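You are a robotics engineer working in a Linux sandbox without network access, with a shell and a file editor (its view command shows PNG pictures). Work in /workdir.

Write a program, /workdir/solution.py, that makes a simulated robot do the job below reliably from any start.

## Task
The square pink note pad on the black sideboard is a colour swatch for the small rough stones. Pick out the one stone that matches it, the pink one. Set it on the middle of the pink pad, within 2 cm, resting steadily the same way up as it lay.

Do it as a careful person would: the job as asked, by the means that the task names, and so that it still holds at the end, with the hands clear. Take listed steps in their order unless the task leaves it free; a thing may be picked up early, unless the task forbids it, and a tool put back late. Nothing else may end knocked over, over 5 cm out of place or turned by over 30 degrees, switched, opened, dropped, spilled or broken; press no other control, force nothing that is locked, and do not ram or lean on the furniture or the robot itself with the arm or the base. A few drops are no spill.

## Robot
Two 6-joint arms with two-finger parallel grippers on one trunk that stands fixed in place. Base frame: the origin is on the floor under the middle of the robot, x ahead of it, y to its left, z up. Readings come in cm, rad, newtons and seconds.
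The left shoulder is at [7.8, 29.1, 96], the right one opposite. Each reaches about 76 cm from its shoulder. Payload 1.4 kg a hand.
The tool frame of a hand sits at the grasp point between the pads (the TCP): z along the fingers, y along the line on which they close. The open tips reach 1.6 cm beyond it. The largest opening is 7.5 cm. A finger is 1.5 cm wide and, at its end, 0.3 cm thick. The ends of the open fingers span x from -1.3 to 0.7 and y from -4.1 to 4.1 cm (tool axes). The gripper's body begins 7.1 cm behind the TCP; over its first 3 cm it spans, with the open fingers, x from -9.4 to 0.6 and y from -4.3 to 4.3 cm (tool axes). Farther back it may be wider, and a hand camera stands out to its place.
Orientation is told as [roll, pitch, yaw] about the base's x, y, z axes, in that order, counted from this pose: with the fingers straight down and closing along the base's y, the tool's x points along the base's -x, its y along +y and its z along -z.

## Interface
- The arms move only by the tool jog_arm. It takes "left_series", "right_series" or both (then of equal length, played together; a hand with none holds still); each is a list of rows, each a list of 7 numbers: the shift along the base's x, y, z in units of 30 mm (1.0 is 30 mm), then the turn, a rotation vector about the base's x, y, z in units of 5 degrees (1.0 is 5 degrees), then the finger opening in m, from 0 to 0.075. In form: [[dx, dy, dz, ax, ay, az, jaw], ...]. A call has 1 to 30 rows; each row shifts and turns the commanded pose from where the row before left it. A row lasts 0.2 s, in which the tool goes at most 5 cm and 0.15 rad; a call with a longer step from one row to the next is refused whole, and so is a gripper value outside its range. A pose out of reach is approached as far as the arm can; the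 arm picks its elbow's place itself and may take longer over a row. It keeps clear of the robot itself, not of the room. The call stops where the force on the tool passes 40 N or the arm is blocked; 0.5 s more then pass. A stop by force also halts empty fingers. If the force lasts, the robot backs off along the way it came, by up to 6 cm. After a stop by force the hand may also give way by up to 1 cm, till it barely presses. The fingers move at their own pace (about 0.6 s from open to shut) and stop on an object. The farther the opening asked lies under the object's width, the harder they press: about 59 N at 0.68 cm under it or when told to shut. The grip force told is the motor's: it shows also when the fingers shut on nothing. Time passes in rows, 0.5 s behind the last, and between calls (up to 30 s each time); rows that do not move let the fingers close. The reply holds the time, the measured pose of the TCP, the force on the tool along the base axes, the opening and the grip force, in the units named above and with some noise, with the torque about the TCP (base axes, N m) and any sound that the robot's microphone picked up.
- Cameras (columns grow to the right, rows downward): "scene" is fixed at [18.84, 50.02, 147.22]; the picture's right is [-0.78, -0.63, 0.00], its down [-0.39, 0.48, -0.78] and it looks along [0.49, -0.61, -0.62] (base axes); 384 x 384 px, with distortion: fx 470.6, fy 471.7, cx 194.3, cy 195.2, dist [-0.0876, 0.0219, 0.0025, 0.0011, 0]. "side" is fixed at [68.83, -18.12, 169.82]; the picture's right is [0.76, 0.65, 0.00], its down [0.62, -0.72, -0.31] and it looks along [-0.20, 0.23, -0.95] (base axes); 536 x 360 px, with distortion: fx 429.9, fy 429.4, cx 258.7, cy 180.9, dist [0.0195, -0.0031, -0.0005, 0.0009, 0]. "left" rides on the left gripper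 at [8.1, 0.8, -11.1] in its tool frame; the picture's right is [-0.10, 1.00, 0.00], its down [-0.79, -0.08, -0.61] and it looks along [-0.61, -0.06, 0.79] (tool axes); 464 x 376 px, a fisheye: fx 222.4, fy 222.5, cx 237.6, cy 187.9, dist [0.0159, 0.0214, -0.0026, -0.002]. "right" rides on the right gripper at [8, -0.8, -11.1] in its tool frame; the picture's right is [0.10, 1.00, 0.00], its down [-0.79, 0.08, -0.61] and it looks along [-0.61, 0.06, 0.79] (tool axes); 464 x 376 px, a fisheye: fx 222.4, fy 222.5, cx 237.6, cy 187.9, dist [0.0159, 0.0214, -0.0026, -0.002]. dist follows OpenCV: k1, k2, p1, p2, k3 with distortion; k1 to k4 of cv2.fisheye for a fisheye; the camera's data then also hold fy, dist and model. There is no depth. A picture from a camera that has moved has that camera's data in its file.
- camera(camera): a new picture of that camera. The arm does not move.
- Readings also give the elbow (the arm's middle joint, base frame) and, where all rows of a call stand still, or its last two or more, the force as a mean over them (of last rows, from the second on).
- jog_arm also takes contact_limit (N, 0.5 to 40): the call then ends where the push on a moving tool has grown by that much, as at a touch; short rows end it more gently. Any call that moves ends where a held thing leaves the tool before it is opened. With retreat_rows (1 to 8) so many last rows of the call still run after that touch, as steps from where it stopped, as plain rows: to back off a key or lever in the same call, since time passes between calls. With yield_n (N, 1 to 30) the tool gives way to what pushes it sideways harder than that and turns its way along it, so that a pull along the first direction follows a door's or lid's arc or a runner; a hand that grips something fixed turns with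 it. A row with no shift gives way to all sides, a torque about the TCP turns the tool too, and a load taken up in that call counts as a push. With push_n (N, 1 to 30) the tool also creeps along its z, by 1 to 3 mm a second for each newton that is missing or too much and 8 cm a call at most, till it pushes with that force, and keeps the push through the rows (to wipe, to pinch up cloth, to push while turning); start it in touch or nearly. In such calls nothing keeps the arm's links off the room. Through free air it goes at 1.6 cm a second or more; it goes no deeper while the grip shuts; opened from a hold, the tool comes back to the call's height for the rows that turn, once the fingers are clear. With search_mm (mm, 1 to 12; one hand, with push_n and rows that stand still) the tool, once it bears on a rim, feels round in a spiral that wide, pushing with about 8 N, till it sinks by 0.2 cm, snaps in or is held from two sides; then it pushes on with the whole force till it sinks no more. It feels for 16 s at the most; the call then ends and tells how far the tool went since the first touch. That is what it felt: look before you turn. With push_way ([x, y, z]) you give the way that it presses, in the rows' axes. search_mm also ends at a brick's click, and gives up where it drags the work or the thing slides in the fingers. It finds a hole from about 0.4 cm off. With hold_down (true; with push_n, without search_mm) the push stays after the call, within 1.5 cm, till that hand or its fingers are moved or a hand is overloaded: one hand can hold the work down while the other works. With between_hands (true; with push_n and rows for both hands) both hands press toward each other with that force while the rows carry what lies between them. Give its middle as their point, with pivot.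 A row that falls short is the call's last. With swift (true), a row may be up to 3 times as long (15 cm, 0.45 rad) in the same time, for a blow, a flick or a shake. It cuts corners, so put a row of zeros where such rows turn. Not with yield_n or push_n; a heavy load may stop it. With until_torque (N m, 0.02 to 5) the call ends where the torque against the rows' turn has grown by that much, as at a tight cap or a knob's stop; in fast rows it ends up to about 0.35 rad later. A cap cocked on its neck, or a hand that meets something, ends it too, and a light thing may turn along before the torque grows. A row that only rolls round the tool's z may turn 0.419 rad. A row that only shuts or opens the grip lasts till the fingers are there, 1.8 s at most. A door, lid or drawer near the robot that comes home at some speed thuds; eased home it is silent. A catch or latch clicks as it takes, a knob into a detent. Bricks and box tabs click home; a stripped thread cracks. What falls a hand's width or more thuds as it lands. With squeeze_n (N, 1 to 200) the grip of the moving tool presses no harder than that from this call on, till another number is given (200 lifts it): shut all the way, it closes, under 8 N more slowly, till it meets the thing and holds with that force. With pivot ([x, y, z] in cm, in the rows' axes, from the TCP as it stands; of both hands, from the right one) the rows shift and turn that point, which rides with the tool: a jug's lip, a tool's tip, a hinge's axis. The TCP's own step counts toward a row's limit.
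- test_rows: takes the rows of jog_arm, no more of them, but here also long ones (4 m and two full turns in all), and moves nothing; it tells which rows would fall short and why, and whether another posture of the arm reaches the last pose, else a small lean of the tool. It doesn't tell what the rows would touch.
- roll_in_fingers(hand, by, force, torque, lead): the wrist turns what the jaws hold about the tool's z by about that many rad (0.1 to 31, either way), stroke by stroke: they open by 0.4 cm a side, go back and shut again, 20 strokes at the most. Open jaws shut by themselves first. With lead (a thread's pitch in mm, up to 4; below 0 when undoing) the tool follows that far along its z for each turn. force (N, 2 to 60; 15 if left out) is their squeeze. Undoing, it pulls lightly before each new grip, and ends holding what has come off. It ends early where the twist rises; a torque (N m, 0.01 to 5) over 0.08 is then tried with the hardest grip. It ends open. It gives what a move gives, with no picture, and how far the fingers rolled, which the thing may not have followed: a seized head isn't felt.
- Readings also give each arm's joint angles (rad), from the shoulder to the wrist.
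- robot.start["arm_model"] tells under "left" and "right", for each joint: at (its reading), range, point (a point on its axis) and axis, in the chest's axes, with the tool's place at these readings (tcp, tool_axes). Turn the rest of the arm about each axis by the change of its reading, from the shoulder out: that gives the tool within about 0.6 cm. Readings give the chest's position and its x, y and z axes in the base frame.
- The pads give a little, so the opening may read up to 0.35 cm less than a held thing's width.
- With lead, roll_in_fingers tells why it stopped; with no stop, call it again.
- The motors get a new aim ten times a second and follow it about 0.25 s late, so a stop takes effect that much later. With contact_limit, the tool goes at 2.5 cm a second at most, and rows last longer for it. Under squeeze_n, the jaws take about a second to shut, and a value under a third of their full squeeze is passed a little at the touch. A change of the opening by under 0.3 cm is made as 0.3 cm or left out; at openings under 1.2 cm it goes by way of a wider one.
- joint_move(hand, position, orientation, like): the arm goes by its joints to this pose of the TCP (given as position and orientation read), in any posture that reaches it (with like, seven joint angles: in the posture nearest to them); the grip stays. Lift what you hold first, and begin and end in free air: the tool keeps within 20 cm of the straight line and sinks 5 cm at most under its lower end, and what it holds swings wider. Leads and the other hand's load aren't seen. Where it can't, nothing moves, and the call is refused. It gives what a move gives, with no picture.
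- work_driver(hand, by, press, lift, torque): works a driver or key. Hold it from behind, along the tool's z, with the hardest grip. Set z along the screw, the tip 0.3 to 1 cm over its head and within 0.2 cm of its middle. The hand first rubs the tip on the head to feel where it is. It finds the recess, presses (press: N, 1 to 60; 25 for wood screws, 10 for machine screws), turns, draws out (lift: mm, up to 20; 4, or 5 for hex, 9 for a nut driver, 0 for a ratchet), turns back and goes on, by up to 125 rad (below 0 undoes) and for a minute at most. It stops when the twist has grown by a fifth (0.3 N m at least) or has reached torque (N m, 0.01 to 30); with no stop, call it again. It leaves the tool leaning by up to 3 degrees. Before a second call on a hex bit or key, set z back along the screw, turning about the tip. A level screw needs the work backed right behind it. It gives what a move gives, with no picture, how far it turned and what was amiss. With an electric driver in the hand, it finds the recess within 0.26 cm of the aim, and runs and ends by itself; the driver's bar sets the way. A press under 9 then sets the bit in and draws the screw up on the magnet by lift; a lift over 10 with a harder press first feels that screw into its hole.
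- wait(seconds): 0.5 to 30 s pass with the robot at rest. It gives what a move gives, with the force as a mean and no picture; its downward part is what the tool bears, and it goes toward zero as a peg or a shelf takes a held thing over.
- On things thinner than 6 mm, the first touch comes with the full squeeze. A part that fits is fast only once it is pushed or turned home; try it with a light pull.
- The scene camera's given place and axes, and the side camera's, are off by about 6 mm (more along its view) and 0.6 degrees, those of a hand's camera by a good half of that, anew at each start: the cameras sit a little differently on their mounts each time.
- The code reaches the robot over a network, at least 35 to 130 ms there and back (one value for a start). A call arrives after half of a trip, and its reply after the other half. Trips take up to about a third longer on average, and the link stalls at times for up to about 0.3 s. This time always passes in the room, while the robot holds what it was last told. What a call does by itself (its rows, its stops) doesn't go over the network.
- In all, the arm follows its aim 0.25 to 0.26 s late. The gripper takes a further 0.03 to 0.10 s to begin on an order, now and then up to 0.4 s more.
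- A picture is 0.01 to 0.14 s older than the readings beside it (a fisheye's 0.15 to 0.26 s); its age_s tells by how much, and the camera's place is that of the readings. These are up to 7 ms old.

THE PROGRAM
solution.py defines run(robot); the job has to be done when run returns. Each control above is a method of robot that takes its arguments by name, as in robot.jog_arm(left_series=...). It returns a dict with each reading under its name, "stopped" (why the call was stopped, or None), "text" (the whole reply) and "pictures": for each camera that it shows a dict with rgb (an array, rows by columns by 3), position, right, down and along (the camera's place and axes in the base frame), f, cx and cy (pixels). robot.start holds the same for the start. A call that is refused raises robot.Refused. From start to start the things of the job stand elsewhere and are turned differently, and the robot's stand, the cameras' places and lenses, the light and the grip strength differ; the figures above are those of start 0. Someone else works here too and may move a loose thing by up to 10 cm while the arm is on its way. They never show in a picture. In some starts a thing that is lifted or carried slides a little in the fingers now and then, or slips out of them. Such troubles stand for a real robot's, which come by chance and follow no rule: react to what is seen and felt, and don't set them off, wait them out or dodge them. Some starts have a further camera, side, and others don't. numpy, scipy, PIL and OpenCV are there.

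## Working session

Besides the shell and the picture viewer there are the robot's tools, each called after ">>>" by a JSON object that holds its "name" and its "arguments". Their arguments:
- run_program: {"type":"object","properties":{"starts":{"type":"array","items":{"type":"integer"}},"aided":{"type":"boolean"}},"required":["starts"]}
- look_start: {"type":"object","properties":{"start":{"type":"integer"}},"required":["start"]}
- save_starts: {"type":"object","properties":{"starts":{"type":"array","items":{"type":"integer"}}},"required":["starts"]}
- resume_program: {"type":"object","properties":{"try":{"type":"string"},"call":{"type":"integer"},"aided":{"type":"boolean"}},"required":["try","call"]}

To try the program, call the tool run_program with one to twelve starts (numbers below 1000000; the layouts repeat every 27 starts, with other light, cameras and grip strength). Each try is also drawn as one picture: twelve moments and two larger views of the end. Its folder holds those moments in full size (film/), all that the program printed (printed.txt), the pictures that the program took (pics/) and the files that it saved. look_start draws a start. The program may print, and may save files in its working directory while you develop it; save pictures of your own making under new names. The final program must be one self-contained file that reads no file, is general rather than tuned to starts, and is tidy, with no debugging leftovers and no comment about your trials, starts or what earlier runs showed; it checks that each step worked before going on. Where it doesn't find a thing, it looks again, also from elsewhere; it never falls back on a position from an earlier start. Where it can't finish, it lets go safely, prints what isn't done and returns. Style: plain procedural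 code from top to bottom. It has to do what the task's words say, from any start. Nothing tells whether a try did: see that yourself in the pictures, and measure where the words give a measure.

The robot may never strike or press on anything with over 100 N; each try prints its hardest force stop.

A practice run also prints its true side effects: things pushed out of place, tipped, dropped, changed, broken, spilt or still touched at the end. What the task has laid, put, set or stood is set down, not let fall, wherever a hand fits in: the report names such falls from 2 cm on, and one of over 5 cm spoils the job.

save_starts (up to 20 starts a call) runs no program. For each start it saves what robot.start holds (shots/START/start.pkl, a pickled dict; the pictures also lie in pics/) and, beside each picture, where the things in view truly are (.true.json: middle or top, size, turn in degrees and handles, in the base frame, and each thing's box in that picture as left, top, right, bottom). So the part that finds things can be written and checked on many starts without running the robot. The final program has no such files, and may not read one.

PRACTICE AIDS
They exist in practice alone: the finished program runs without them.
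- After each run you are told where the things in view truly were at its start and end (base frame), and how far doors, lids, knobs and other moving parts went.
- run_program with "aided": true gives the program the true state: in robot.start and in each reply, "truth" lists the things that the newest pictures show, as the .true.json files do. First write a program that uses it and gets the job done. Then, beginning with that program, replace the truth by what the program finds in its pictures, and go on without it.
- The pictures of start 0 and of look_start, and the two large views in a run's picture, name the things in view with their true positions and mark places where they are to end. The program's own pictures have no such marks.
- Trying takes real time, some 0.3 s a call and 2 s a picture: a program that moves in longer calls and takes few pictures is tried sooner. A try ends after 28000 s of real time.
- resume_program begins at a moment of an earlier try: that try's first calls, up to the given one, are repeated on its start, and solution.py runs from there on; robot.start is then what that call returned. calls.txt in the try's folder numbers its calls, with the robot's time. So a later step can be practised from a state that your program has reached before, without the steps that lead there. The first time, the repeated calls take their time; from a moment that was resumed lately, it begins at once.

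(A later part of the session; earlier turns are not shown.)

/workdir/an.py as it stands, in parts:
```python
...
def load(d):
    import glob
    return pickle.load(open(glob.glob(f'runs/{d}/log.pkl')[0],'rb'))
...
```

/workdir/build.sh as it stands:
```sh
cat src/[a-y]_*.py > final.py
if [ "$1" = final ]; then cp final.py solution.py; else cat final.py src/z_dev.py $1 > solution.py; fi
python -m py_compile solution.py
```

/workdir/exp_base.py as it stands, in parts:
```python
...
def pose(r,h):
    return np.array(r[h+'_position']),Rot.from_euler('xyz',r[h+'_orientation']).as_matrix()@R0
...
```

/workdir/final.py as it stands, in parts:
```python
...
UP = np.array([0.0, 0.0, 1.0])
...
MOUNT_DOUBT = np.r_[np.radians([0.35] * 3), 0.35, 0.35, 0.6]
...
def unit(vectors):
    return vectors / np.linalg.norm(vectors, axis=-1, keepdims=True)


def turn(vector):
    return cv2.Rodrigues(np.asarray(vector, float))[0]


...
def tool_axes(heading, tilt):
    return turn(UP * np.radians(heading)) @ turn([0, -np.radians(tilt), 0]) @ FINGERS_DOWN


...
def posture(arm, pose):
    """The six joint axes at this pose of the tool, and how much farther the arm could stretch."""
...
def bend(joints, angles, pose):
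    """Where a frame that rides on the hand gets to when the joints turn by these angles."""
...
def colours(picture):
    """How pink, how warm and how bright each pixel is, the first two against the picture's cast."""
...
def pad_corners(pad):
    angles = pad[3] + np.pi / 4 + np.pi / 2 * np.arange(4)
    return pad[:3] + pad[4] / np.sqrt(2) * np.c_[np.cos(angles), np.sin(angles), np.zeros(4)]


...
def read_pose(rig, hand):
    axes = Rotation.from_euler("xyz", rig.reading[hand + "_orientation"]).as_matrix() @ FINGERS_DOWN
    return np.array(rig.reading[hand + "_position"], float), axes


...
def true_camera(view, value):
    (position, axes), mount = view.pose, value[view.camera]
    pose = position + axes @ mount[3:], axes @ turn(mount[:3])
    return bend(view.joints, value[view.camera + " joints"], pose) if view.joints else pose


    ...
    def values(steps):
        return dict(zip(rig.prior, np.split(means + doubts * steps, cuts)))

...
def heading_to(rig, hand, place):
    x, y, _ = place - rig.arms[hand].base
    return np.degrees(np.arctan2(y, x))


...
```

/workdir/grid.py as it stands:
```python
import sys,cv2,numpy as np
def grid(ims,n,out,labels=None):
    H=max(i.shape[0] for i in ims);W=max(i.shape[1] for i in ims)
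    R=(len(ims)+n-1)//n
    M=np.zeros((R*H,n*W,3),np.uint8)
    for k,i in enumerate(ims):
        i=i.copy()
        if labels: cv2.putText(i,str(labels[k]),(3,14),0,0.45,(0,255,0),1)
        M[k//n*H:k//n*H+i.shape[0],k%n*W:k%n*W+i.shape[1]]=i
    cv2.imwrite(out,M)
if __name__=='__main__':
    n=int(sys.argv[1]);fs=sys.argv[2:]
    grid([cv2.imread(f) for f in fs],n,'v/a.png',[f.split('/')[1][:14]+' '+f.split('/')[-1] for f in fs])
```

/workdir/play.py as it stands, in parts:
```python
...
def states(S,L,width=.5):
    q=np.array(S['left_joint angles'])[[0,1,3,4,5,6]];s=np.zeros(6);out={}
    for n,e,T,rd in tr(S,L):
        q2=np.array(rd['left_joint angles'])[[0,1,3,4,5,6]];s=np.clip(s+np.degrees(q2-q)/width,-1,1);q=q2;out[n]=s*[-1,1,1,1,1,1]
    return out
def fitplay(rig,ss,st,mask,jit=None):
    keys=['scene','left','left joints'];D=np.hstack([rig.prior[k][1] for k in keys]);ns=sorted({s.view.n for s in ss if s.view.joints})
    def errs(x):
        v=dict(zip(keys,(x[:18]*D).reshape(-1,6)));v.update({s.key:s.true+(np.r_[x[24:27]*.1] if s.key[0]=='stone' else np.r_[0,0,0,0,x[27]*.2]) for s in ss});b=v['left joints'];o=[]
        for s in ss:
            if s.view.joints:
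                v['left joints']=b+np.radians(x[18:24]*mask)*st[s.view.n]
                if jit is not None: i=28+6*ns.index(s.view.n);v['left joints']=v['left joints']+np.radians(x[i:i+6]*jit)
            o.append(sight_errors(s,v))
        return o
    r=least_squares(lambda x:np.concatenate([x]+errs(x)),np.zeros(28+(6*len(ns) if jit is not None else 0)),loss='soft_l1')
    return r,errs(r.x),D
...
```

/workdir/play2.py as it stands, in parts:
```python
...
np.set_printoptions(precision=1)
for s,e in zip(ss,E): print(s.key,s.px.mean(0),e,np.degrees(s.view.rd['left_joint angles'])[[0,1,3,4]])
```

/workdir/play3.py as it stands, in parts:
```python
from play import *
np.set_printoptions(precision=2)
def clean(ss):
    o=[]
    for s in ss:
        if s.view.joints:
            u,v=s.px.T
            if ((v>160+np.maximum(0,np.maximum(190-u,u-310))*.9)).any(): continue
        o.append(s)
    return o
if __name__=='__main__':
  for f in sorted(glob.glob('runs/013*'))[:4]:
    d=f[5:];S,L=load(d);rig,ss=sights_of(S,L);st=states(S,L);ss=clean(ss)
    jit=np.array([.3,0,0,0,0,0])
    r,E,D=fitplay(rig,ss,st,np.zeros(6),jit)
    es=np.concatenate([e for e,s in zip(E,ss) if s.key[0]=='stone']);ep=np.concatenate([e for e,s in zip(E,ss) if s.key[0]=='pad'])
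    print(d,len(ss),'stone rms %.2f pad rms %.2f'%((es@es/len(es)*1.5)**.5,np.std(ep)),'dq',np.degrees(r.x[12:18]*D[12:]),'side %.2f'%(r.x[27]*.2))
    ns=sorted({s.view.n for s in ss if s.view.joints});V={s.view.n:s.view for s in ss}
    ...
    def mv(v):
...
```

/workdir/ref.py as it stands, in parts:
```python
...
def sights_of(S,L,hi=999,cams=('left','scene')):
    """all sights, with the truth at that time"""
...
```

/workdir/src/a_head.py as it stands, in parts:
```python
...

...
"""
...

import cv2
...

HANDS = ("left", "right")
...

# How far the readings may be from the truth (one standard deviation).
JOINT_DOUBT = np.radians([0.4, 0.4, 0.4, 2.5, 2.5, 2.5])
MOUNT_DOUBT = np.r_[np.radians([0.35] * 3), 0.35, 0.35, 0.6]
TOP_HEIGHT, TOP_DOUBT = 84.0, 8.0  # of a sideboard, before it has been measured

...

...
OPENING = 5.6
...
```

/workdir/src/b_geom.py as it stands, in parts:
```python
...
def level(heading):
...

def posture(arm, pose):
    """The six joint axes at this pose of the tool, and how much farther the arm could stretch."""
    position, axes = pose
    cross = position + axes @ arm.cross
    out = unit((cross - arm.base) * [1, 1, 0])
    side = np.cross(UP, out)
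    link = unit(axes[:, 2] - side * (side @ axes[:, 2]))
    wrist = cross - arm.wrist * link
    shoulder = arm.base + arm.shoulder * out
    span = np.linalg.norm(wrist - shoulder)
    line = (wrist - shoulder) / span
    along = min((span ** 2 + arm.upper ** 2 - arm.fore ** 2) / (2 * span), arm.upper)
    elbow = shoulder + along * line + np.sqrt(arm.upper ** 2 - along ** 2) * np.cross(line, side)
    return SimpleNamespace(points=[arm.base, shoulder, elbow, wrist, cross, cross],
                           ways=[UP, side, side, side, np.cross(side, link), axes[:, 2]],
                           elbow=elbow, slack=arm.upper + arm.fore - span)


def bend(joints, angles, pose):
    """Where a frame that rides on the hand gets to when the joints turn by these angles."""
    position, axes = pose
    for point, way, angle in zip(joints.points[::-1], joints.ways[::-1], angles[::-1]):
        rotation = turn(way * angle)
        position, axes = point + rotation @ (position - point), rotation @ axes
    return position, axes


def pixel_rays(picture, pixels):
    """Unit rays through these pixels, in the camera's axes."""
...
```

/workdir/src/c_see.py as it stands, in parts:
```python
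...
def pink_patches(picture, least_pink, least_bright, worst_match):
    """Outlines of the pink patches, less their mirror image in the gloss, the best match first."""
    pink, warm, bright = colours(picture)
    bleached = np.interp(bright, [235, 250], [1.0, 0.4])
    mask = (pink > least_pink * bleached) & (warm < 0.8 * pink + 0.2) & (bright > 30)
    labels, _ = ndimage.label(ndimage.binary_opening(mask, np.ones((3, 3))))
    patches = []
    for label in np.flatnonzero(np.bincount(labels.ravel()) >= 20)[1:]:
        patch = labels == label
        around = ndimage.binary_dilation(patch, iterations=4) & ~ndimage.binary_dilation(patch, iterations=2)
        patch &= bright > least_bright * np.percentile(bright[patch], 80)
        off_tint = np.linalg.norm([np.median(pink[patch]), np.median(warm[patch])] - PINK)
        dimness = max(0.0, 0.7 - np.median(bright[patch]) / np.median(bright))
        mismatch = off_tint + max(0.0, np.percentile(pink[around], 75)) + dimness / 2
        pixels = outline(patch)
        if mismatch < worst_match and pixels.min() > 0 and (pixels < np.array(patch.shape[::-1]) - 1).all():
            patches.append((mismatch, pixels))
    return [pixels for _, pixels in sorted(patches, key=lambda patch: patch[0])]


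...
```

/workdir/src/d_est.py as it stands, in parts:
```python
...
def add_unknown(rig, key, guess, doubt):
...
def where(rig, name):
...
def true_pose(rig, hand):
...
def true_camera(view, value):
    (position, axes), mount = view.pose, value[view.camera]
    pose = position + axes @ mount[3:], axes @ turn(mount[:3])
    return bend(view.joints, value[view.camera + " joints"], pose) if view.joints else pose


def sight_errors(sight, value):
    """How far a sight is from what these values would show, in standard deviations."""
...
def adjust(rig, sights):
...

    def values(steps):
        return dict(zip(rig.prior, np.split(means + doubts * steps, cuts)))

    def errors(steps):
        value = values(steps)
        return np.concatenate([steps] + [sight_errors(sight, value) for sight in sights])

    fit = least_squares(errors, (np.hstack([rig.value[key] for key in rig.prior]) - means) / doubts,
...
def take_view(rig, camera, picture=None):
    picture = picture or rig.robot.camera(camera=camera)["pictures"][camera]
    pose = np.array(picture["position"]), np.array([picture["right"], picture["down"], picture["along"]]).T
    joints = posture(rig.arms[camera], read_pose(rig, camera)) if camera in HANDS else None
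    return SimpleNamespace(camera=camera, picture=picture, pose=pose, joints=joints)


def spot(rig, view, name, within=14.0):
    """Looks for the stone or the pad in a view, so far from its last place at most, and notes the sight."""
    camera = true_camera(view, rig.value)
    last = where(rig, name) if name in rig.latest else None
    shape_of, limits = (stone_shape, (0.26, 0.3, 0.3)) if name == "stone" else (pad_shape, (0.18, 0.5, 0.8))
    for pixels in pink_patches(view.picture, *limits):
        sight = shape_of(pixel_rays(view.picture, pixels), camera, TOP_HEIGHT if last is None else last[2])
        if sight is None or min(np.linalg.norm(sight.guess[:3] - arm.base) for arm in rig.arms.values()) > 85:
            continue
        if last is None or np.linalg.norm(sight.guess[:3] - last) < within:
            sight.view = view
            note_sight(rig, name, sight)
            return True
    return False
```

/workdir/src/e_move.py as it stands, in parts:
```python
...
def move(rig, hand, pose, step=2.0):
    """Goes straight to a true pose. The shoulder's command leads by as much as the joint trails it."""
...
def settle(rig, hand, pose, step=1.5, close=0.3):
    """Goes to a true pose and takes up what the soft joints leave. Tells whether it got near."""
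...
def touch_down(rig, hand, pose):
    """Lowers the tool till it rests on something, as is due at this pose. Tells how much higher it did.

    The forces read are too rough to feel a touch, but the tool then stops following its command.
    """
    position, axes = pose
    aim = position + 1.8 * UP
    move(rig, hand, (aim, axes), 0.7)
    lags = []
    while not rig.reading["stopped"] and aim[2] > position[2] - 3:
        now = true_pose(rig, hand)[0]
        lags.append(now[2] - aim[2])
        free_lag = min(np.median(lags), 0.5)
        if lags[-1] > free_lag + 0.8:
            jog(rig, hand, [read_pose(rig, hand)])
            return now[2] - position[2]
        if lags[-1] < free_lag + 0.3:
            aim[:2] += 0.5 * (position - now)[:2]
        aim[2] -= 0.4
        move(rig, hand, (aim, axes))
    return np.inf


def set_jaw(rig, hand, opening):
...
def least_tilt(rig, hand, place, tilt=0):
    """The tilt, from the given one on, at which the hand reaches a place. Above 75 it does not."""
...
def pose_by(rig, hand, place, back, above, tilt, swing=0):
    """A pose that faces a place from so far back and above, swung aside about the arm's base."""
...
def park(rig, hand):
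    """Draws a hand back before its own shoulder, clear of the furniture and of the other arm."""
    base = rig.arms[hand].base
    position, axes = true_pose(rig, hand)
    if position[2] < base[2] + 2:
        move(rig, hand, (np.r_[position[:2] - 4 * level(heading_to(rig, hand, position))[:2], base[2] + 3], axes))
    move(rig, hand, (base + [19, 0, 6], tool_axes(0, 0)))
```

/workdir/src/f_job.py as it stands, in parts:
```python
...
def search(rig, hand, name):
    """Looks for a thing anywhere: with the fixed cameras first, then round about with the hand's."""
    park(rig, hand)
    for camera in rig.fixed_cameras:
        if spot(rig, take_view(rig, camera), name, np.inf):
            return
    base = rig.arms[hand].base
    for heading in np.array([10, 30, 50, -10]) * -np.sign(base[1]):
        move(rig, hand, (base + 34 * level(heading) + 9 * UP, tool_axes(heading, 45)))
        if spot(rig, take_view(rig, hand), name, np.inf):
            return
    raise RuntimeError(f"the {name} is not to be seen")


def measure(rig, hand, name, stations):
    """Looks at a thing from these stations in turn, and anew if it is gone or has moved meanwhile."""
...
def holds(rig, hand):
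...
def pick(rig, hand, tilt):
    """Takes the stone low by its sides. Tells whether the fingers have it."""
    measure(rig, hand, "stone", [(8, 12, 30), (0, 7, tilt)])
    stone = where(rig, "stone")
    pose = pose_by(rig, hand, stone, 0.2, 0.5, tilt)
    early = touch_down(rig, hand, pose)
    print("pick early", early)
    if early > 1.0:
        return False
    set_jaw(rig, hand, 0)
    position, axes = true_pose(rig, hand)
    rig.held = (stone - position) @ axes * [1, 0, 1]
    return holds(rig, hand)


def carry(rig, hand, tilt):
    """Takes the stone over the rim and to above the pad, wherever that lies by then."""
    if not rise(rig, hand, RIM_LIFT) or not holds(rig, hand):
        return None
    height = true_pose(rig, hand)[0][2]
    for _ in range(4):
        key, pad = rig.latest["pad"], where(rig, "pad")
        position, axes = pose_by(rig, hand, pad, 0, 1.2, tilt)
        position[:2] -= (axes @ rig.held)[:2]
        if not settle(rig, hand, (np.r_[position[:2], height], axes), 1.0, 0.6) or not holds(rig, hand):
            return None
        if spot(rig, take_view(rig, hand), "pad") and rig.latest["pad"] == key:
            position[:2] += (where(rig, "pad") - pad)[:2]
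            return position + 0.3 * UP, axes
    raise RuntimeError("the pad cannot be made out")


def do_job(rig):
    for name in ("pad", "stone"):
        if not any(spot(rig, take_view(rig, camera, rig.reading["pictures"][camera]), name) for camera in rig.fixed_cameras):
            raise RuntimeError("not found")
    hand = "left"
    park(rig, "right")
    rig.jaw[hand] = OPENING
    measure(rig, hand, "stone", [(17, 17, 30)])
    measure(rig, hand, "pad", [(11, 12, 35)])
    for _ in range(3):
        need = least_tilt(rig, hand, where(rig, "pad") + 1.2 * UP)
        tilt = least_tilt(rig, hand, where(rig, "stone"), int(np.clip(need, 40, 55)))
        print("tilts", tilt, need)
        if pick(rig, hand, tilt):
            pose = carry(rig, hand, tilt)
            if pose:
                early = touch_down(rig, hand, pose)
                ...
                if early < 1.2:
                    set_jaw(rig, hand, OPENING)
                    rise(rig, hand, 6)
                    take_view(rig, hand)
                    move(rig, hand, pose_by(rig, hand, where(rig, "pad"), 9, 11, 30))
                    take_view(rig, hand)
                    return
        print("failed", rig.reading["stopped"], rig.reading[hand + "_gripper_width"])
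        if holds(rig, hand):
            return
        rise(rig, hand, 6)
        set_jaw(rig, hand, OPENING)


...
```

```bash
cd /workdir && cat > play4.py <<'E'
from play3 import *
import copy
def fitm(rig,ss,st,use):
    # groups: name -> sd vector
    G=dict(scene=MOUNT_DOUBT,left=.55*MOUNT_DOUBT,off=np.radians([.5,1,1,2.5,2.5,2.5]),play=np.radians([.3]),stone=np.ones(3)*.1,side=np.array([.2]))
    X=dict(gain=np.ones(6)*.02,base=np.r_[np.radians([.5,.5]),.4,.4,.4],focal=np.array([.02,.02]),jit=np.radians([.1]*15),link=np.array([.4,.4,.4]),pitch=np.radians([.2]*15))
    G.update({k:X[k] for k in use});D=np.hstack(list(G.values()));cuts=np.cumsum([len(v) for v in G.values()])[:-1]
    ns=sorted({s.view.n for s in ss if s.view.joints});Q={s.view.n:np.array(s.view.rd['left_joint angles'])[[0,1,3,4,5,6]]*[-1,1,1,1,1,1] for s in ss};q0=np.mean([Q[n] for n in ns],0)
    def errs(x):
        g=dict(zip(G,np.split(x*D,cuts)));o=[];cache={}
        for s in ss:
            v=s.view
            if v.n not in cache:
                if v.joints:
                    dq=g['off'].copy();dq[0]+=g['play'][0]*st[v.n][0]
                    if 'gain' in g: dq+=g['gain']*(Q[v.n]-q0)
                    if 'jit' in g: dq[0]+=g['jit'][ns.index(v.n)]
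                    if 'pitch' in g: dq[1]+=g['pitch'][ns.index(v.n)]
                    P,A=true_camera(v,{'left':g['left'],'left joints':dq})
                    if 'link' in g: p=v.joints.points;P=P+sum(l*unit(p[i+2]-p[i+1]) for i,l in enumerate(g['link']))
                    if 'base' in g: R=turn(np.r_[g['base'][:2],0]);b=v.joints.points[0];P=b+R@(P-b)+g['base'][2:];A=R@A
                else: P,A=true_camera(v,g)
                cache[v.n]=P,A
            P,A=cache[v.n]
            if s.key[0]=='stone': X=(s.true+g['stone'])[None]
            else: X=pad_corners(s.true+np.r_[0,0,0,0,g['side']])
            d=np.linalg.norm(X.mean(0)-P);R=unit(X-P)@A
            if 'focal' in g and v.joints:
                th=np.arccos(R[:,2]);t2=th*(1+g['focal'][0]+g['focal'][1]*th**2);R=np.c_[R[:,:2]*(np.sin(t2)/np.sin(th))[:,None],np.cos(t2)]
            o.append((R[0]-s.ray)/np.hypot(.15/d,.002) if s.key[0]=='stone' else (R@s.planes.T).max(0)/np.hypot(.12/d,.004))
        return o
    r=least_squares(lambda x:np.concatenate([x]+errs(x)),np.zeros(len(D)),loss='soft_l1',ftol=1e-4)
    return r,dict(zip(G,np.split(r.x*D,cuts)))
if __name__=='__main__':
  for f in sorted(glob.glob('runs/013*')):
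    d=f[5:];S,L=load(d);rig,ss=sights_of(S,L);st=states(S,L);ss=clean(ss);o=[]
    for use in([],['gain'],['base'],['focal'],['link'],['jit'],['pitch'],['gain','base','focal','link']):
        r,g=fitm(rig,ss,st,use);o.append('%s %.0f'%('+'.join(use),2*r.cost))
    print(d,o,'\n   ',{k:(np.degrees(v) if k in('off','play') else v*100 if k in('gain','focal') else v) for k,v in g.items() if k in('off','gain','focal','link','base')})
E
python play4.py | sed 's/array//g'
```

```text
013_start1 [' 117', 'gain 104', 'base 109', 'focal 116', 'link 111', 'jit 74', 'pitch 110', 'gain+base+focal+link 81'] 
    {'off': ([ 0.37,  0.30, -0.65,  5.56,  1.76,  2.17]), 'gain': ([-1.97, -3.48, -5.89, -1.32, -0.02,  0.08]), 'base': ([ 0.01, -0.00,  0.63,  0.03, -0.03]), 'focal': ([1.03, 0.14]), 'link': ([-0.87,  1.61, -0.13])}
013_start2 [' 43', 'gain 37', 'base 32', 'focal 40', 'link 37', 'jit 32', 'pitch 38', 'gain+base+focal+link 27'] 
    {'off': ([ 0.20,  0.07, -0.34,  2.92,  0.36,  0.54]), 'gain': ([-0.50, -0.58, -1.17, -1.16, -0.04,  0.02]), 'base': ([ 0.00, -0.00,  0.59,  0.19,  0.04]), 'focal': ([-0.30,  0.62]), 'link': ([ 0.09,  0.30, -0.15])}
013_start31 [' 65', 'gain 53', 'base 42', 'focal 61', 'link 55', 'jit 60', 'pitch 48', 'gain+base+focal+link 36'] 
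    {'off': ([-0.14,  0.74, -0.39,  3.87, -1.47, -2.82]), 'gain': ([-0.28, -0.46, -1.66, -0.06,  0.01,  0.06]), 'base': ([ 0.00, -0.00,  1.34,  0.03, -0.15]), 'focal': ([ 0.21, -0.40]), 'link': ([ 0.13,  0.31, -0.14])}
013_start36 [' 32', 'gain 31', 'base 22', 'focal 31', 'link 30', 'jit 31', 'pitch 25', 'gain+base+focal+link 20'] 
    {'off': ([ 0.07,  0.21, -0.01, -0.51,  1.32, -0.31]), 'gain': ([-0.13, -0.09, -0.06,  0.00,  0.03,  0.02]), 'base': ([ 0.01, -0.01,  0.16,  0.04, -0.04]), 'focal': ([ 0.67, -0.60]), 'link': ([0.13, 0.01, 0.09])}
013_start41 [' 49', 'gain 31', 'base 31', 'focal 45', 'link 34', 'jit 45', 'pitch 38', 'gain+base+focal+link 25'] 
    {'off': ([-0.32, -0.01,  0.16, -2.44, -0.21, -2.84]), 'gain': ([ 1.00,  0.03, -0.50, -0.67, -0.09, -0.02]), 'base': ([ 0.00, -0.00, -0.13,  0.16,  0.04]), 'focal': ([ 0.63, -0.82]), 'link': ([-0.09, -0.37, -0.09])}
013_start49 [' 49', 'gain 33', 'base 26', 'focal 44', 'link 41', 'jit 45', 'pitch 37', 'gain+base+focal+link 21'] 
    {'off': ([-0.19,  0.42,  0.20,  1.61, -0.23,  5.00]), 'gain': ([-1.03,  0.32, -0.09, -0.72, -0.16, -0.01]), 'base': ([ 0.00, -0.01,  0.48, -0.05,  0.01]), 'focal': ([ 0.62, -0.53]), 'link': ([ 0.03,  0.18, -0.05])}
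013_start54 [' 67', 'gain 55', 'base 50', 'focal 61', 'link 53', 'jit 52', 'pitch 52', 'gain+base+focal+link 42'] 
    {'off': ([-0.29,  1.03, -0.35,  3.14, -0.22, -1.64]), 'gain': ([-0.19,  0.55, -0.34, -0.50, -0.19, -0.05]), 'base': ([ 0.01, -0.00,  0.61,  0.29,  0.03]), 'focal': ([-0.09, -0.20]), 'link': ([ 0.31,  0.13, -0.36])}
013_start75 [' 31', 'gain 23', 'base 24', 'focal 30', 'link 26', 'jit 30', 'pitch 27', 'gain+base+focal+link 19'] 
    {'off': ([ 0.04, -0.14,  0.01, -0.62,  0.59, -0.05]), 'gain': ([ 0.17,  0.93,  0.13, -1.01, -0.09, -0.02]), 'base': ([ 0.01, -0.01, -0.20,  0.02, -0.01]), 'focal': ([ 0.13, -0.42]), 'link': ([-0.02, -0.16, -0.20])}
```

```bash
cd /workdir && sed -i "s/def fitm(rig,ss,st,use):/def fitm(rig,ss,st,use,off=[.5,1,1,2.5,2.5,2.5]):/; s/off=np.radians(\[.5,1,1,2.5,2.5,2.5\]),play/off=np.radians(off),play/; s/link=np.array(\[.4,.4,.4\]),/link=np.array([.4,.4,.4]),hand=np.r_[np.radians([3,3,3]),.5,.5,.5],/" play4.py && python - <<'E'
s=open('/workdir/play4.py').read()
s=s.replace("P,A=true_camera(v,{'left':g['left'],'left joints':dq})","""P,A=true_camera(v,{'left':g['left'],'left joints':dq})
                    if 'hand' in g:
                        tp,TA=bend(v.joints,dq,read_pose(SimpleNamespace(reading=v.rd),'left'));R=turn(TA@g['hand'][:3]);P=tp+R@(P-tp)+TA@g['hand'][3:];A=R@A""")
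open('/workdir/play4.py','w').write(s)
E
cat > play5.py <<'E'
from play4 import *
for f in sorted(glob.glob('runs/013*')):
    d=f[5:];S,L=load(d);rig,ss=sights_of(S,L);st=states(S,L);ss=clean(ss)
    r,g=fitm(rig,ss,st,['jit'],[2,4,4,4,4,4]);rig.reading=S;p=read_pose(rig,'left');q=bend(posture(rig.arms['left'],p),g['off'],p)
    C=np.linalg.inv(r.jac.T@r.jac)
    print(d,'wide %.0f'%(2*r.cost),np.degrees(g['off']),'sd',np.sqrt(C.diagonal()[12:18])*[2,4,4,4,4,4],'home err',q[0]-p[0])
    r,g=fitm(rig,ss,st,['jit','hand'],[.5,.5,.5,.5,.5,.5]);print('     hand %.0f'%(2*r.cost),np.degrees(g['off']),np.degrees(g['hand'][:3]),g['hand'][3:])
    r,g=fitm(rig,ss,st,['jit','base'],[.5,.5,.5,3,3,3]);print('     base %.0f'%(2*r.cost),np.degrees(g['off']),np.degrees(g['base'][:2]),g['base'][2:])
E
python play5.py
```

```text
013_start1 wide 57 [ 0.86  3.99 -6.45  7.29  1.45  2.35] sd [0.22 0.51 0.92 0.68 0.32 0.31] home err [-0.29 -0.05  1.17]
     hand 96 [ 0.83  2.37 -3.33  0.37  0.11  0.03] [1.61 4.85 2.22] [ 1.80 -0.22 -0.03]
     base 81 [ 0.67  1.92 -4.18  6.46  1.65  2.14] [0.87 0.11] [ 0.41 -0.14 -0.12]
013_start2 wide 29 [ 0.80  0.91 -1.08  2.06  0.68  0.87] sd [0.18 0.48 0.87 0.65 0.29 0.27] home err [-0.44 -0.02  0.14]
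     hand 32 [ 0.64  0.66 -0.16  0.14  0.00  0.03] [0.76 1.38 0.71] [ 0.16  0.09 -0.31]
     base 24 [ 0.22  0.27 -0.24  2.05  0.51  0.56] [ 0.41 -0.07] [0.77 0.12 0.21]
013_start31 wide 48 [ 0.64  3.11 -4.40  4.99 -1.12 -2.53] sd [0.21 0.52 0.89 0.66 0.29 0.29] home err [0.10 0.44 0.64]
     hand 70 [ 0.29  1.54 -1.57  0.30 -0.13 -0.02] [-0.87  2.71 -2.61] [0.93 0.57 0.19]
     base 46 [ 0.02  0.99 -1.81  4.40 -1.31 -2.66] [0.45 0.14] [ 1.18 -0.02 -0.16]
013_start36 wide 30 [ 0.37  0.79 -0.49 -0.53  1.31 -0.10] sd [0.18 0.43 0.83 0.61 0.28 0.26] home err [ 0.33 -0.41 -0.18]
     hand 32 [ 0.24  0.60 -0.08 -0.17  0.09 -0.02] [ 1.22 -0.55 -0.18] [-0.43 -0.20  0.17]
     base 20 [ 0.17  0.09  0.01 -0.59  1.38 -0.29] [ 0.86 -0.36] [ 0.15 -0.10 -0.06]
013_start41 wide 43 [-0.37 -0.10  0.36 -2.11 -0.38 -3.06] sd [0.21 0.51 0.94 0.75 0.31 0.27] home err [ 0.61 -0.67 -0.23]
     hand 45 [-0.39  0.17  0.01 -0.24 -0.03 -0.06] [-0.28 -1.52 -3.00] [-0.80 -0.04 -0.16]
     base 29 [-0.23  0.11  0.03 -2.86 -0.10 -2.92] [ 0.46 -0.12] [-0.82  0.43  0.11]
013_start49 wide 42 [ 0.33  1.43 -1.35  1.57  0.00  5.45] sd [0.21 0.51 0.94 0.77 0.30 0.28] home err [ 0.07  0.58 -0.09]
     hand 47 [ 0.35  0.94 -0.14  0.10 -0.07  0.10] [0.26 0.57 5.31] [ 0.03  0.40 -0.26]
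     base 24 [-0.15  0.43  0.24  1.24 -0.11  5.06] [ 0.43 -0.38] [ 0.90 -0.26  0.02]
013_start54 wide 46 [ 0.53  2.34 -2.39  3.05  0.53 -1.09] sd [0.19 0.51 0.93 0.69 0.29 0.29] home err [-0.22 -0.13  0.11]
     hand 55 [ 0.30  1.72 -0.48  0.16 -0.02 -0.02] [ 0.70  1.61 -1.27] [ 0.19  0.12 -0.43]
     base 40 [-0.02  0.71 -0.41  2.36  0.58 -1.46] [ 1.00 -0.18] [0.78 0.12 0.16]
013_start75 wide 29 [-0.03  0.70 -0.90 -0.68  0.58  0.02] sd [0.18 0.36 0.73 0.61 0.29 0.26] home err [ 0.69  0.17 -0.02]
     hand 27 [-0.00  0.51 -0.25 -0.05  0.05 -0.01] [ 0.60 -1.07 -0.01] [-0.15 -0.11 -0.75]
     base 24 [ 0.05  0.16  0.06 -1.55  0.87 -0.10] [ 0.64 -0.44] [-0.28  0.04  0.11]
```

```bash
cd /workdir && cat > ev.py <<'E'
from play3 import *
import os
def fit(rig,ss,st,aid,off=(1,3,4,4,3,3),home=.5,jit=.1,play=-.15,sn=.15,pn=.12,side=1.5,zs=8):
    ns=sorted({s.view.n for s in ss if s.view.joints});s0=[s for s in ss if s.key[0]=='stone'][0].true;p0=[s for s in ss if s.key[0]=='pad'][0].true
    G=dict(scene=MOUNT_DOUBT,left=.55*MOUNT_DOUBT,off=np.radians(off),jit=np.radians([max(jit,1e-4)]*len(ns)),
           stone=np.array([.1,.1,.15] if aid else[20,20,zs]),pad=np.array([.05,.05,.15,.02,.15] if aid else[20,20,zs,.5,side]))
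    D=np.hstack(list(G.values()));cuts=np.cumsum([len(v) for v in G.values()])[:-1];hp=rig.home;hj=posture(rig.arms['left'],hp)
    def errs(x):
        g=dict(zip(G,np.split(x*D,cuts)));o=[x,(bend(hj,g['off'],hp)[0]-hp[0])/home];cache={}
        for s in ss:
            v=s.view
            if v.n not in cache:
                dq=g['off'].copy()
                if v.joints: dq[0]+=np.radians(play)*st[v.n][0]+g['jit'][ns.index(v.n)]
                cache[v.n]=true_camera(v,{**g,'left joints':dq})
            P,A=cache[v.n]
            X=(s0+g['stone'])[None] if s.key[0]=='stone' else pad_corners(p0+g['pad'])
            d=np.linalg.norm(X.mean(0)-P);R=unit(X-P)@A
            o.append((R[0]-s.ray)/np.hypot(sn/d,.002) if s.key[0]=='stone' else (R@s.planes.T).max(0)/np.hypot(pn/d,.004))
        return np.concatenate(o)
    r=least_squares(errs,np.zeros(len(D)),ftol=1e-4);g=dict(zip(G,np.split(r.x*D,cuts)));o=[]
    for X,X0,t in((s0+g['stone'],s0,52),((p0+g['pad'])[:3],p0[:3],58)):
        hd=heading_to(rig,'left',X0);pose=(X0+[0,0,1],tool_axes(hd,t));q=bend(posture(rig.arms['left'],pose),g['off'],pose)[0];o.append((X-q)@turn(UP*np.radians(hd)))
    return np.concatenate(o),r,g
def data():
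    o=[]
    for f in sorted(glob.glob('runs/013*')):
        d=f[5:];S,L=load(d);rig,ss=sights_of(S,L);st=states(S,L);ss=clean(ss);rig.home=(rig.arms['left'].base+[24,-5,5],tool_axes(0,0))
        ref,r,g=fit(rig,ss,st,True);o.append((d,rig,ss,st,ref))
        if os.environ.get('V'): print(d,'%.0f'%(2*r.cost),np.degrees(g['off']),g['stone'],g['pad'],ref)
    return o
def test(DD,name,views,**k):
    E=np.array([fit(rig,[s for s in ss if views is None or s.view.n in views],st,False,**k)[0]-ref for d,rig,ss,st,ref in DD])
    print('%-28s'%name,'rms',np.sqrt((E**2).mean(0)),'mean',E.mean(0),'max',np.abs(E).max(0)[[0,2,3,5]])
if __name__=='__main__':
    DD=data();A=(0,3,5,17,21)
    test(DD,'all',None)
    test(DD,'v1 old prior',A,off=(.4,.4,.4,2.5,2.5,2.5),home=99,jit=0,play=0)
    test(DD,'v1 new prior',A)
    test(DD,'v1 no jit',A,jit=0)
    test(DD,'v1 no play',A,jit=.2,play=0)
    test(DD,'v1 side known',A,side=.1)
    test(DD,'v1+19',A+(19,))
    test(DD,'v1+19+25',A+(19,25))
    test(DD,'v1+19+25+27',A+(19,25,27))
    test(DD,'v1+19+25 side',A+(19,25),side=.1)
    test(DD,'v1+19+25 z',A+(19,25),zs=.1)
E
V=1 python ev.py
```

```text
013_start1 88 [ 0.74  3.86 -6.29  7.09  1.44  2.27] [ 0.03  0.19 -0.16] [-0.03 -0.04  0.11  0.00 -0.08] [ 0.17 -0.38  0.57  0.55 -0.68  1.13]
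013_start2 31 [ 0.75  0.78 -1.08  2.03  0.67  0.83] [-0.05  0.10 -0.21] [-0.01 -0.02  0.15  0.00 -0.05] [ 0.24 -0.61 -0.56  0.42 -0.81 -0.09]
013_start31 58 [ 0.59  2.83 -4.00  4.77 -1.06 -2.52] [-0.05  0.17 -0.15] [-0.04 -0.03  0.11  0.01 -0.10] [ 0.10 -0.59  0.38  0.22 -0.84  0.85]
013_start36 29 [ 0.36  0.61 -0.36 -0.56  1.35 -0.06] [-0.07  0.05 -0.19] [-0.00 -0.01  0.14 -0.01 -0.09] [-0.31  0.03 -0.95 -0.11 -0.06 -0.57]
013_start41 62 [-0.33 -0.36  0.85 -2.44 -0.43 -3.15] [ 0.01 -0.12 -0.06] [ 0.03  0.00  0.04  0.01 -0.21] [-0.34  0.34 -1.55 -0.36  0.52 -1.53]
013_start49 51 [ 0.27  1.27 -1.10  1.35  0.09  5.41] [-0.07  0.19 -0.16] [-0.03 -0.03  0.09  0.01 -0.12] [-0.03 -0.50 -0.29  0.16 -0.75  0.12]
013_start54 57 [ 0.50  2.17 -2.46  3.08  0.49 -1.07] [-0.14  0.09 -0.29] [-0.00 -0.02  0.20  0.01 -0.18] [ 0.10 -0.25  0.15  0.78 -0.42  0.93]
013_start75 33 [ 0.04  0.38 -0.38 -0.90  0.74  0.02] [-0.07 -0.06 -0.15] [ 0.03  0.00  0.07 -0.02 -0.14] [-0.46  0.09 -1.29 -0.25  0.19 -1.04]
all                          rms [0.41 0.12 0.13 0.34 0.10 0.12] mean [-0.17  0.05 -0.05 -0.06 -0.06 -0.10] max [0.55 0.24 0.55 0.24]
v1 old prior                 rms [0.83 0.15 0.41 1.04 0.36 0.74] mean [-0.00  0.04 -0.22  0.21 -0.23 -0.50] max [1.99 0.88 2.69 1.77]
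v1 new prior                 rms [0.62 0.13 0.28 0.74 0.19 0.53] mean [-0.07  0.03 -0.10  0.22 -0.08 -0.38] max [1.40 0.64 1.57 0.96]
v1 no jit                    rms [0.60 0.13 0.27 1.00 0.16 0.70] mean [-0.07  0.06 -0.11  0.38 -0.11 -0.49] max [1.32 0.58 2.48 1.54]
v1 no play                   rms [0.66 0.16 0.31 0.59 0.32 0.47] mean [-0.06  0.04 -0.14  0.13 -0.09 -0.36] max [1.50 0.72 1.08 0.88]
v1 side known                rms [0.59 0.13 0.32 0.71 0.19 0.57] mean [ 0.05  0.04 -0.18  0.37 -0.09 -0.49] max [1.40 0.64 1.65 0.99]
v1+19                        rms [0.28 0.10 0.20 0.23 0.15 0.28] mean [-0.03  0.01 -0.16  0.01 -0.07 -0.25] max [0.45 0.30 0.41 0.45]
v1+19+25                     rms [0.29 0.09 0.17 0.26 0.11 0.17] mean [-0.13  0.02 -0.13 -0.10 -0.07 -0.15] max [0.51 0.27 0.45 0.25]
v1+19+25+27                  rms [0.35 0.11 0.17 0.28 0.11 0.16] mean [-0.13  0.04 -0.11 -0.07 -0.04 -0.15] max [0.52 0.30 0.44 0.27]
v1+19+25 side                rms [0.29 0.09 0.19 0.24 0.13 0.24] mean [-0.11  0.02 -0.14  0.02 -0.10 -0.23] max [0.51 0.27 0.37 0.35]
v1+19+25 z                   rms [0.48 0.09 0.14 0.28 0.10 0.13] mean [-0.42 -0.00  0.11 -0.16 -0.07 -0.12] max [0.77 0.19 0.47 0.22]
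```

```bash
cd /workdir && cat > t_st.py <<'E'
from ref import *
import glob
from grid import grid
rows=[];ims=[];lab=[]
for f in sorted(glob.glob('runs/01[23]*')):
    d=f[5:];S,L=load(d);rig,ss=sights_of(S,L,31,('left',))
    for s in ss:
        if s.key[0]!='stone': continue
        p=s.view.picture;m,w,b=colours(p);M=np.zeros(m.shape,np.uint8);cv2.fillConvexPoly(M,cv2.convexHull(s.px),1);M=M>0
        rows.append([np.median(m[M]),np.median(w[M]),np.median(b[M]),np.median(b[M])/np.median(b),np.percentile(b[M],10),np.median(b)])
        if s.view.n in(9,21) and (s.view.n==21)==(d[2]=='3'):
            x,y=s.px.mean(0).astype(int);sl=np.s_[y-45:y+45,x-45:x+45];im=(255*(p['rgb']/255.)**.6).astype(np.uint8);im[s.px[:,1],s.px[:,0]]=(0,255,0)
            ims.append(np.hstack([cv2.resize(a,None,fx=1.5,fy=1.5,interpolation=cv2.INTER_NEAREST) for a in(im[sl][...,::-1],np.dstack([np.clip(m[sl]*400,0,255)]*3).astype(np.uint8))]));lab.append(d)
np.set_printoptions(precision=2)
print(len(rows),np.percentile(rows,[0,5,50,95,100],axis=0).T);grid(ims,4,'v/a.png',lab)
E
python t_st.py
```

```text
118 [[  0.45   0.48   0.50   0.52   0.53]
 [  0.13   0.19   0.24   0.31   0.32]
 [ 49.54  55.58  94.82 145.74 158.15]
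 [  0.57   0.68   1.19   1.73   1.81]
 [ 30.34  35.02  56.49  87.79  94.38]
 [ 62.67  69.26  81.81  99.91 114.41]]
```

View /workdir/v/a.png

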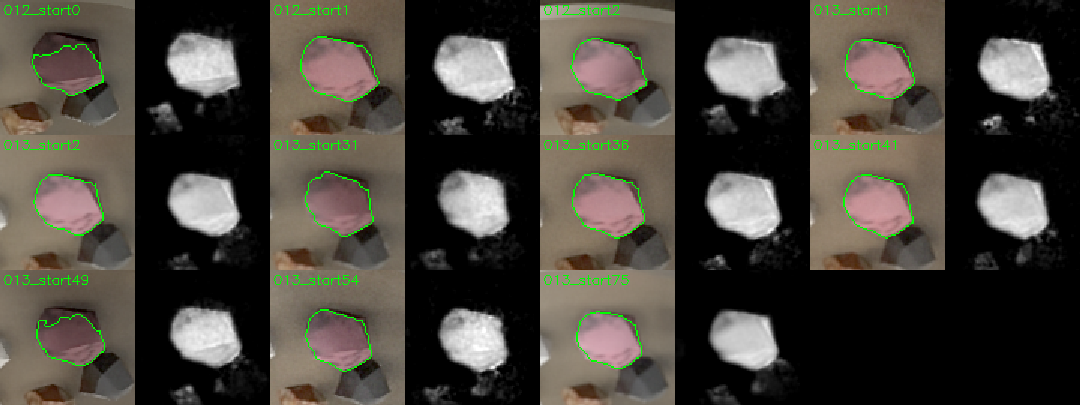

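```bash
cd /workdir && python - <<'E'
import re
def sub(f,a,b):
    s=open(f).read();assert a in s,(f,a);open(f,'w').write(s.replace(a,b))
sub('src/a_head.py',"JOINT_DOUBT = np.radians([0.4, 0.4, 0.4, 2.5, 2.5, 2.5])\n","JOINT_DOUBT = np.radians([1.0, 3.0, 4.0, 4.0, 3.0, 3.0])\nREST_DOUBT = 0.5  # of the fingertips' place, with the arm drawn in\nPLAY_DOUBT = np.radians(0.15)  # of the first joint, anew at each stop\n")
sub('src/c_see.py',"(bright > 30)","(bright > 20)")
sub('src/c_see.py',"dimness = max(0.0, 0.7 -","dimness = max(0.0, 0.6 -")
sub('src/d_est.py',"""    return bend(view.joints, value[view.camera + " joints"], pose) if view.joints else pose
""","""    if not view.joints:
        return pose
    return bend(view.joints, value[view.camera + " joints"] + value[view.key] * np.eye(6)[0], pose)
""")
sub('src/d_est.py',"""        return np.concatenate([steps] + [sight_errors(sight, value) for sight in sights])
""","""        at_rest = [bend(joints, value[hand + " joints"], pose)[0] - pose[0] for hand, (joints, pose) in rest.items()]
        return np.concatenate([steps, np.ravel(at_rest) / REST_DOUBT] + [sight_errors(sight, value) for sight in sights])
""")
sub('src/d_est.py',"""
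    def values(steps):""","""    rest = {hand: (posture(arm, rest_pose(arm)), rest_pose(arm)) for hand, arm in rig.arms.items()}

    def values(steps):""")
sub('src/d_est.py',"""    joints = posture(rig.arms[camera], read_pose(rig, camera)) if camera in HANDS else None
    return SimpleNamespace(camera=camera, picture=picture, pose=pose, joints=joints)
""","""    view = SimpleNamespace(camera=camera, picture=picture, pose=pose, joints=None, key=("view", len(rig.prior)))
    if camera in HANDS:
        view.tool = read_pose(rig, camera)
        view.joints = posture(rig.arms[camera], view.tool)
        add_unknown(rig, view.key, [0.0], [PLAY_DOUBT])
    return view


def behind_fingers(view, rays):
    \"\"\"Whether the hand that bears the camera may hide some of these rays.\"\"\"
    if not view.joints:
        return False
    (position, axes), (tool, tool_frame) = view.pose, view.tool
    origin, rays = (position - tool) @ tool_frame, rays @ axes.T @ tool_frame
    crossing = origin + rays * (origin[0] - 0.7) / np.maximum(-rays[:, :1], 1e-3)
    return ((crossing[:, 2] < 2.5) & (np.abs(crossing[:, 1]) < 6)).any()
""")
sub('src/d_est.py',"(0.26, 0.3, 0.3)","(0.26, 0.15, 0.35)")
sub('src/d_est.py',"""        sight = shape_of(pixel_rays(view.picture, pixels), camera, TOP_HEIGHT if last is None else last[2])
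        if sight is None or min(np.linalg.norm(sight.guess[:3] - arm.base) for arm in rig.arms.values()) > 85:
            continue
""","""        rays = pixel_rays(view.picture, pixels)
        sight = shape_of(rays, camera, TOP_HEIGHT if last is None else last[2])
        if sight is None or behind_fingers(view, rays):
            continue
        if min(np.linalg.norm(sight.guess[:3] - arm.base) for arm in rig.arms.values()) > 85:
            continue
""")
sub('src/b_geom.py',"def posture(arm, pose):",'''def rest_pose(arm):
    return arm.base + [20, 0, 6], tool_axes(0, 0)


def posture(arm, pose):''')
sub('src/e_move.py',"(base + [19, 0, 6], tool_axes(0, 0))","rest_pose(rig.arms[hand])")
sub('src/e_move.py',"""        if lags[-1] > free_lag + 0.8:
""","""        if lags[-1] > free_lag + 0.7:
""")
sub('src/e_move.py',"""        if lags[-1] < free_lag + 0.3:
            aim[:2] += 0.5 * (position - now)[:2]
""","""        aim[:2] += 0.7 * (position - now)[:2]
""")
sub('src/e_move.py',"aim = position + 1.8 * UP","aim = position + 1.5 * UP")
sub('src/f_job.py',"[(8, 12, 30), (0, 7, tilt)]","[(8, 12, 30, 16), (0, 8, tilt, 9), (0, 7.5, tilt)]")
sub('src/f_job.py',"stone, 0.2, 0.5, tilt","stone, 0.3, 0.9, tilt")
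sub('src/f_job.py',"if early > 1.0:","if early > 0.9:")
sub('src/f_job.py',"""        position, axes = pose_by(rig, hand, pad, 0, 1.2, tilt)
        position[:2] -= (axes @ rig.held)[:2]
        if not settle(rig, hand, (np.r_[position[:2], height], axes), 1.0, 0.6) or not holds(rig, hand):
            return None
""","""        position = pad + 1.7 * UP - (tool_axes(heading_to(rig, hand, pad), tilt) @ rig.held) * [1, 1, 0]
        lean = least_tilt(rig, hand, position + 1.0 * UP, tilt)
        axes = tool_axes(heading_to(rig, hand, position), lean)
        above = np.r_[position[:2], height]
        while least_tilt(rig, hand, above, lean) > lean:
            above -= 0.5 * level(heading_to(rig, hand, above))
        print("lean", lean)
        if not settle(rig, hand, (above, axes), 1.0, 0.6) or not holds(rig, hand):
            return None
""")
sub('src/f_job.py',"return position + 0.3 * UP, axes","return position, axes")
sub('src/f_job.py',"""    measure(rig, hand, "pad", [(11, 12, 35)])""","""    measure(rig, hand, "pad", [(11, 12, 35)])""")
sub('src/f_job.py',"""                    take_view(rig, hand)
                    move(rig, hand, pose_by(rig, hand, where(rig, "pad"), 9, 11, 30))
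                    take_view(rig, hand)
""","""                    for station in [(3, 8, 50), (9, 11, 30), (14, 15, 20)]:
                        move(rig, hand, pose_by(rig, hand, where(rig, "pad"), *station))
                        take_view(rig, hand)
""")
sub('src/f_job.py',"""        if holds(rig, hand):
            return
""","""        if holds(rig, hand):
            touch_down(rig, hand, (true_pose(rig, hand)[0] - 4 * UP, true_pose(rig, hand)[1]))
            set_jaw(rig, hand, OPENING)
""")
E
sh build.sh
```

```text
(no output)
```

>>> {"name": "run_program", "arguments": {"starts": [0,1,2,11,24,31], "aided": true}}

```text
start 0: the program ran to its end; ended at 86 s after 51 calls; force stops 0; side effects: none; picture: runs/014_start0/film.png
truly, at the start (base frame, cm): rhodonite stone middle [66.4, 16.1, 83.5], turned -144.0 degrees; sticky notes middle [62.3, -16.8, 82.5], turned -86.0 degrees; quartz stone middle [64.7, 11.1, 83.5], turned -72.0 degrees; coral piece middle [63.4, 31.3, 86.8], turned -90.0 degrees; stone dish middle [69.0, 12.5, 83.9], turned -90.0 degrees; quartz stone middle [69.0, 8.0, 83.7], turned 0.0 degrees; malachite stone middle [59.5, -30.0, 82.9], turned -90.0 degrees
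truly, at the end (base frame, cm): rhodonite stone middle [62.9, -16.5, 84.0], turned -175.0 degrees; sticky notes middle [62.3, -16.8, 82.5], turned -86.0 degrees; malachite stone middle [59.5, -30.0, 82.9], turned -90.0 degrees; coral piece middle [63.4, 31.3, 86.8], turned -90.0 degrees; table flag middle [66.5, -35.7, 105.5], turned 40.0 degrees; pyrite cluster middle [62.8, -42.5, 83.9], turned -90.0 degrees
truly, parts that move: salt lamp switch turns from 0 (shut) to 50 (open) degrees: 50 at the start, 50 to 50 on the way, 50 at the end; black sideboard top drawer slides from 0 (shut) to 280 (open) mm: 0 at the start, 0 to 0 on the way, 0 at the end
tilts 55 71
pick early -0.9308064586602143
lean 67
lean 67
place early -0.10747093175173461

start 1: the program ran to its end; ended at 88 s after 49 calls; force stops 0; side effects: none; picture: runs/014_start1/film.png
truly, at the start (base frame, cm): rhodonite stone middle [66.4, 11.1, 83.5], turned -144.0 degrees; sticky notes middle [60.0, -12.9, 82.5], turned 85.0 degrees; coral piece middle [63.4, 26.3, 86.8], turned -90.0 degrees
truly, at the end (base frame, cm): rhodonite stone middle [59.7, -12.4, 84.0], turned -174.0 degrees; sticky notes middle [60.0, -12.9, 82.5], turned 85.0 degrees; malachite stone middle [59.5, -35.0, 82.9], turned -90.0 degrees; coral piece middle [63.4, 26.3, 86.8], turned -90.0 degrees; table flag middle [66.5, -40.7, 105.5], turned 40.0 degrees; pyrite cluster middle [62.9, -47.5, 83.9], turned -90.0 degrees
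truly, parts that move: black sideboard top drawer slides from 0 (shut) to 280 (open) mm: 0 at the start, 0 to 0 on the way, 0 at the end
tilts 53 53
pick early -0.06387872687840002
lean 53
place early -0.0346795945879137

start 2: the program ran to its end; ended at 72 s after 43 calls; force stops 0; side effects: none; picture: runs/014_start2/film.png
truly, at the start (base frame, cm): rhodonite stone middle [66.4, 11.1, 83.5], turned -144.0 degrees; sticky notes middle [61.9, -13.7, 82.5], turned -160.0 degrees; malachite stone middle [59.5, -35.0, 82.9], turned -90.0 degrees; coral piece middle [63.4, 26.3, 86.8], turned -90.0 degrees; quartz stone middle [64.7, 6.1, 83.5], turned -72.0 degrees
truly, at the end (base frame, cm): rhodonite stone middle [61.2, -14.0, 84.0], turned -176.0 degrees; sticky notes middle [61.9, -13.7, 82.5], turned -160.0 degrees; malachite stone middle [59.5, -35.0, 82.9], turned -90.0 degrees; coral piece middle [63.4, 26.3, 86.8], turned -90.0 degrees; table flag middle [66.5, -40.7, 105.5], turned 40.0 degrees; pyrite cluster middle [62.8, -47.5, 83.9], turned -90.0 degrees
truly, parts that move: salt lamp switch turns from 0 (shut) to 50 (open) degrees: 50 at the start, 50 to 50 on the way, 50 at the end; black sideboard top drawer slides from 0 (shut) to 280 (open) mm: 0 at the start, 0 to 0 on the way, 0 at the end
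tilts 55 58
pick early 0.1651046811606136
lean 58
place early 0.5897172474203387

start 11: the program ran to its end; ended at 118 s after 68 calls; force stops 0; side effects: rhodonite tipped; rhodonite is still touched; picture: runs/014_start11/film.png
truly, at the start (base frame, cm): rhodonite stone middle [66.4, 6.1, 83.5], turned -144.0 degrees; sticky notes middle [62.3, -17.0, 82.5], turned -145.0 degrees; quartz stone middle [64.7, 1.1, 83.5], turned -72.0 degrees; malachite stone middle [59.5, -40.0, 82.9], turned -90.0 degrees; quartz stone middle [69.0, -2.0, 83.7], turned 0.0 degrees; coral piece middle [63.4, 21.3, 86.8], turned -90.0 degrees
truly, at the end (base frame, cm): rhodonite stone middle [26.2, 29.9, 102.0], turned -118.0 degrees; sticky notes middle [62.3, -17.0, 82.5], turned -145.0 degrees; malachite stone middle [59.5, -40.0, 82.9], turned -90.0 degrees; coral piece middle [63.4, 21.3, 86.8], turned -90.0 degrees; table flag middle [66.5, -45.7, 105.5], turned 40.0 degrees
truly, parts that move: salt lamp switch turns from 0 (shut) to 50 (open) degrees: 50 at the start, 50 to 50 on the way, 50 at the end; black sideboard top drawer slides from 0 (shut) to 280 (open) mm: 0 at the start, 0 to 0 on the way, 0 at the end
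tilts 55 68
pick early 0.5884415137803245
failed None 0.0
tilts 55 68
pick early 0.9089759524791248
failed None 5.59
tilts 55 66
pick early -0.21667363276908702
lean 66
lean 66
lean 66
lean 66
Not done: the pad cannot be made out

start 24: the program ran to its end; ended at 62 s after 36 calls; force stops 0; side effects: rhodonite tipped; rhodonite is still touched; picture: runs/014_start24/film.png
truly, at the start (base frame, cm): rhodonite stone middle [66.4, 6.1, 83.5], turned -144.0 degrees; sticky notes middle [61.2, -18.2, 82.5], turned -85.0 degrees; quartz stone middle [64.7, 1.1, 83.5], turned -72.0 degrees; malachite stone middle [59.5, -40.0, 82.9], turned -90.0 degrees; coral piece middle [63.4, 21.3, 86.8], turned -90.0 degrees; quartz stone middle [69.0, -2.0, 83.7], turned 0.0 degrees
truly, at the end (base frame, cm): rhodonite stone middle [25.9, 30.1, 101.1], turned -109.0 degrees; sticky notes middle [61.2, -18.2, 82.5], turned -85.0 degrees; malachite stone middle [59.5, -40.0, 82.9], turned -90.0 degrees; coral piece middle [63.4, 21.3, 86.8], turned -90.0 degrees; table flag middle [66.5, -45.7, 105.5], turned 40.0 degrees
truly, parts that move: black sideboard top drawer slides from 0 (shut) to 280 (open) mm: 0 at the start, 0 to 0 on the way, 0 at the end; salt lamp switch turns from 0 (shut) to 50 (open) degrees: 50 at the start, 50 to 50 on the way, 50 at the end
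tilts 55 64
pick early -0.4803601182686634
lean 67
lean 67
lean 67
lean 67
Not done: the pad cannot be made out

start 31: the program ran to its end; ended at 79 s after 47 calls; force stops 0; side effects: none; picture: runs/014_start31/film.png
truly, at the start (base frame, cm): rhodonite stone middle [66.4, 16.1, 83.5], turned -144.0 degrees; sticky notes middle [60.9, -6.7, 82.5], turned 158.0 degrees; coral piece middle [63.4, 31.3, 86.8], turned -90.0 degrees; quartz stone middle [64.7, 11.1, 83.5], turned -72.0 degrees; malachite stone middle [59.5, -30.0, 82.9], turned -90.0 degrees; stone dish middle [69.0, 12.5, 83.9], turned -90.0 degrees; quartz stone middle [69.0, 8.0, 83.7], turned 0.0 degrees
truly, at the end (base frame, cm): rhodonite stone middle [60.8, -6.5, 84.0], turned -173.0 degrees; sticky notes middle [60.9, -6.7, 82.5], turned 158.0 degrees; malachite stone middle [59.5, -30.0, 82.9], turned -90.0 degrees; coral piece middle [63.4, 31.3, 86.8], turned -90.0 degrees; table flag middle [66.5, -35.7, 105.5], turned 40.0 degrees; pyrite cluster middle [62.8, -42.5, 83.9], turned -90.0 degrees; small pot middle [60.5, -53.0, 85.1], turned -90.0 degrees
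truly, parts that move: black sideboard top drawer slides from 0 (shut) to 280 (open) mm: 0 at the start, 0 to 0 on the way, 0 at the end
tilts 44 44
pick early -0.1770747591082511
lean 44
place early 0.18505785072085246
```

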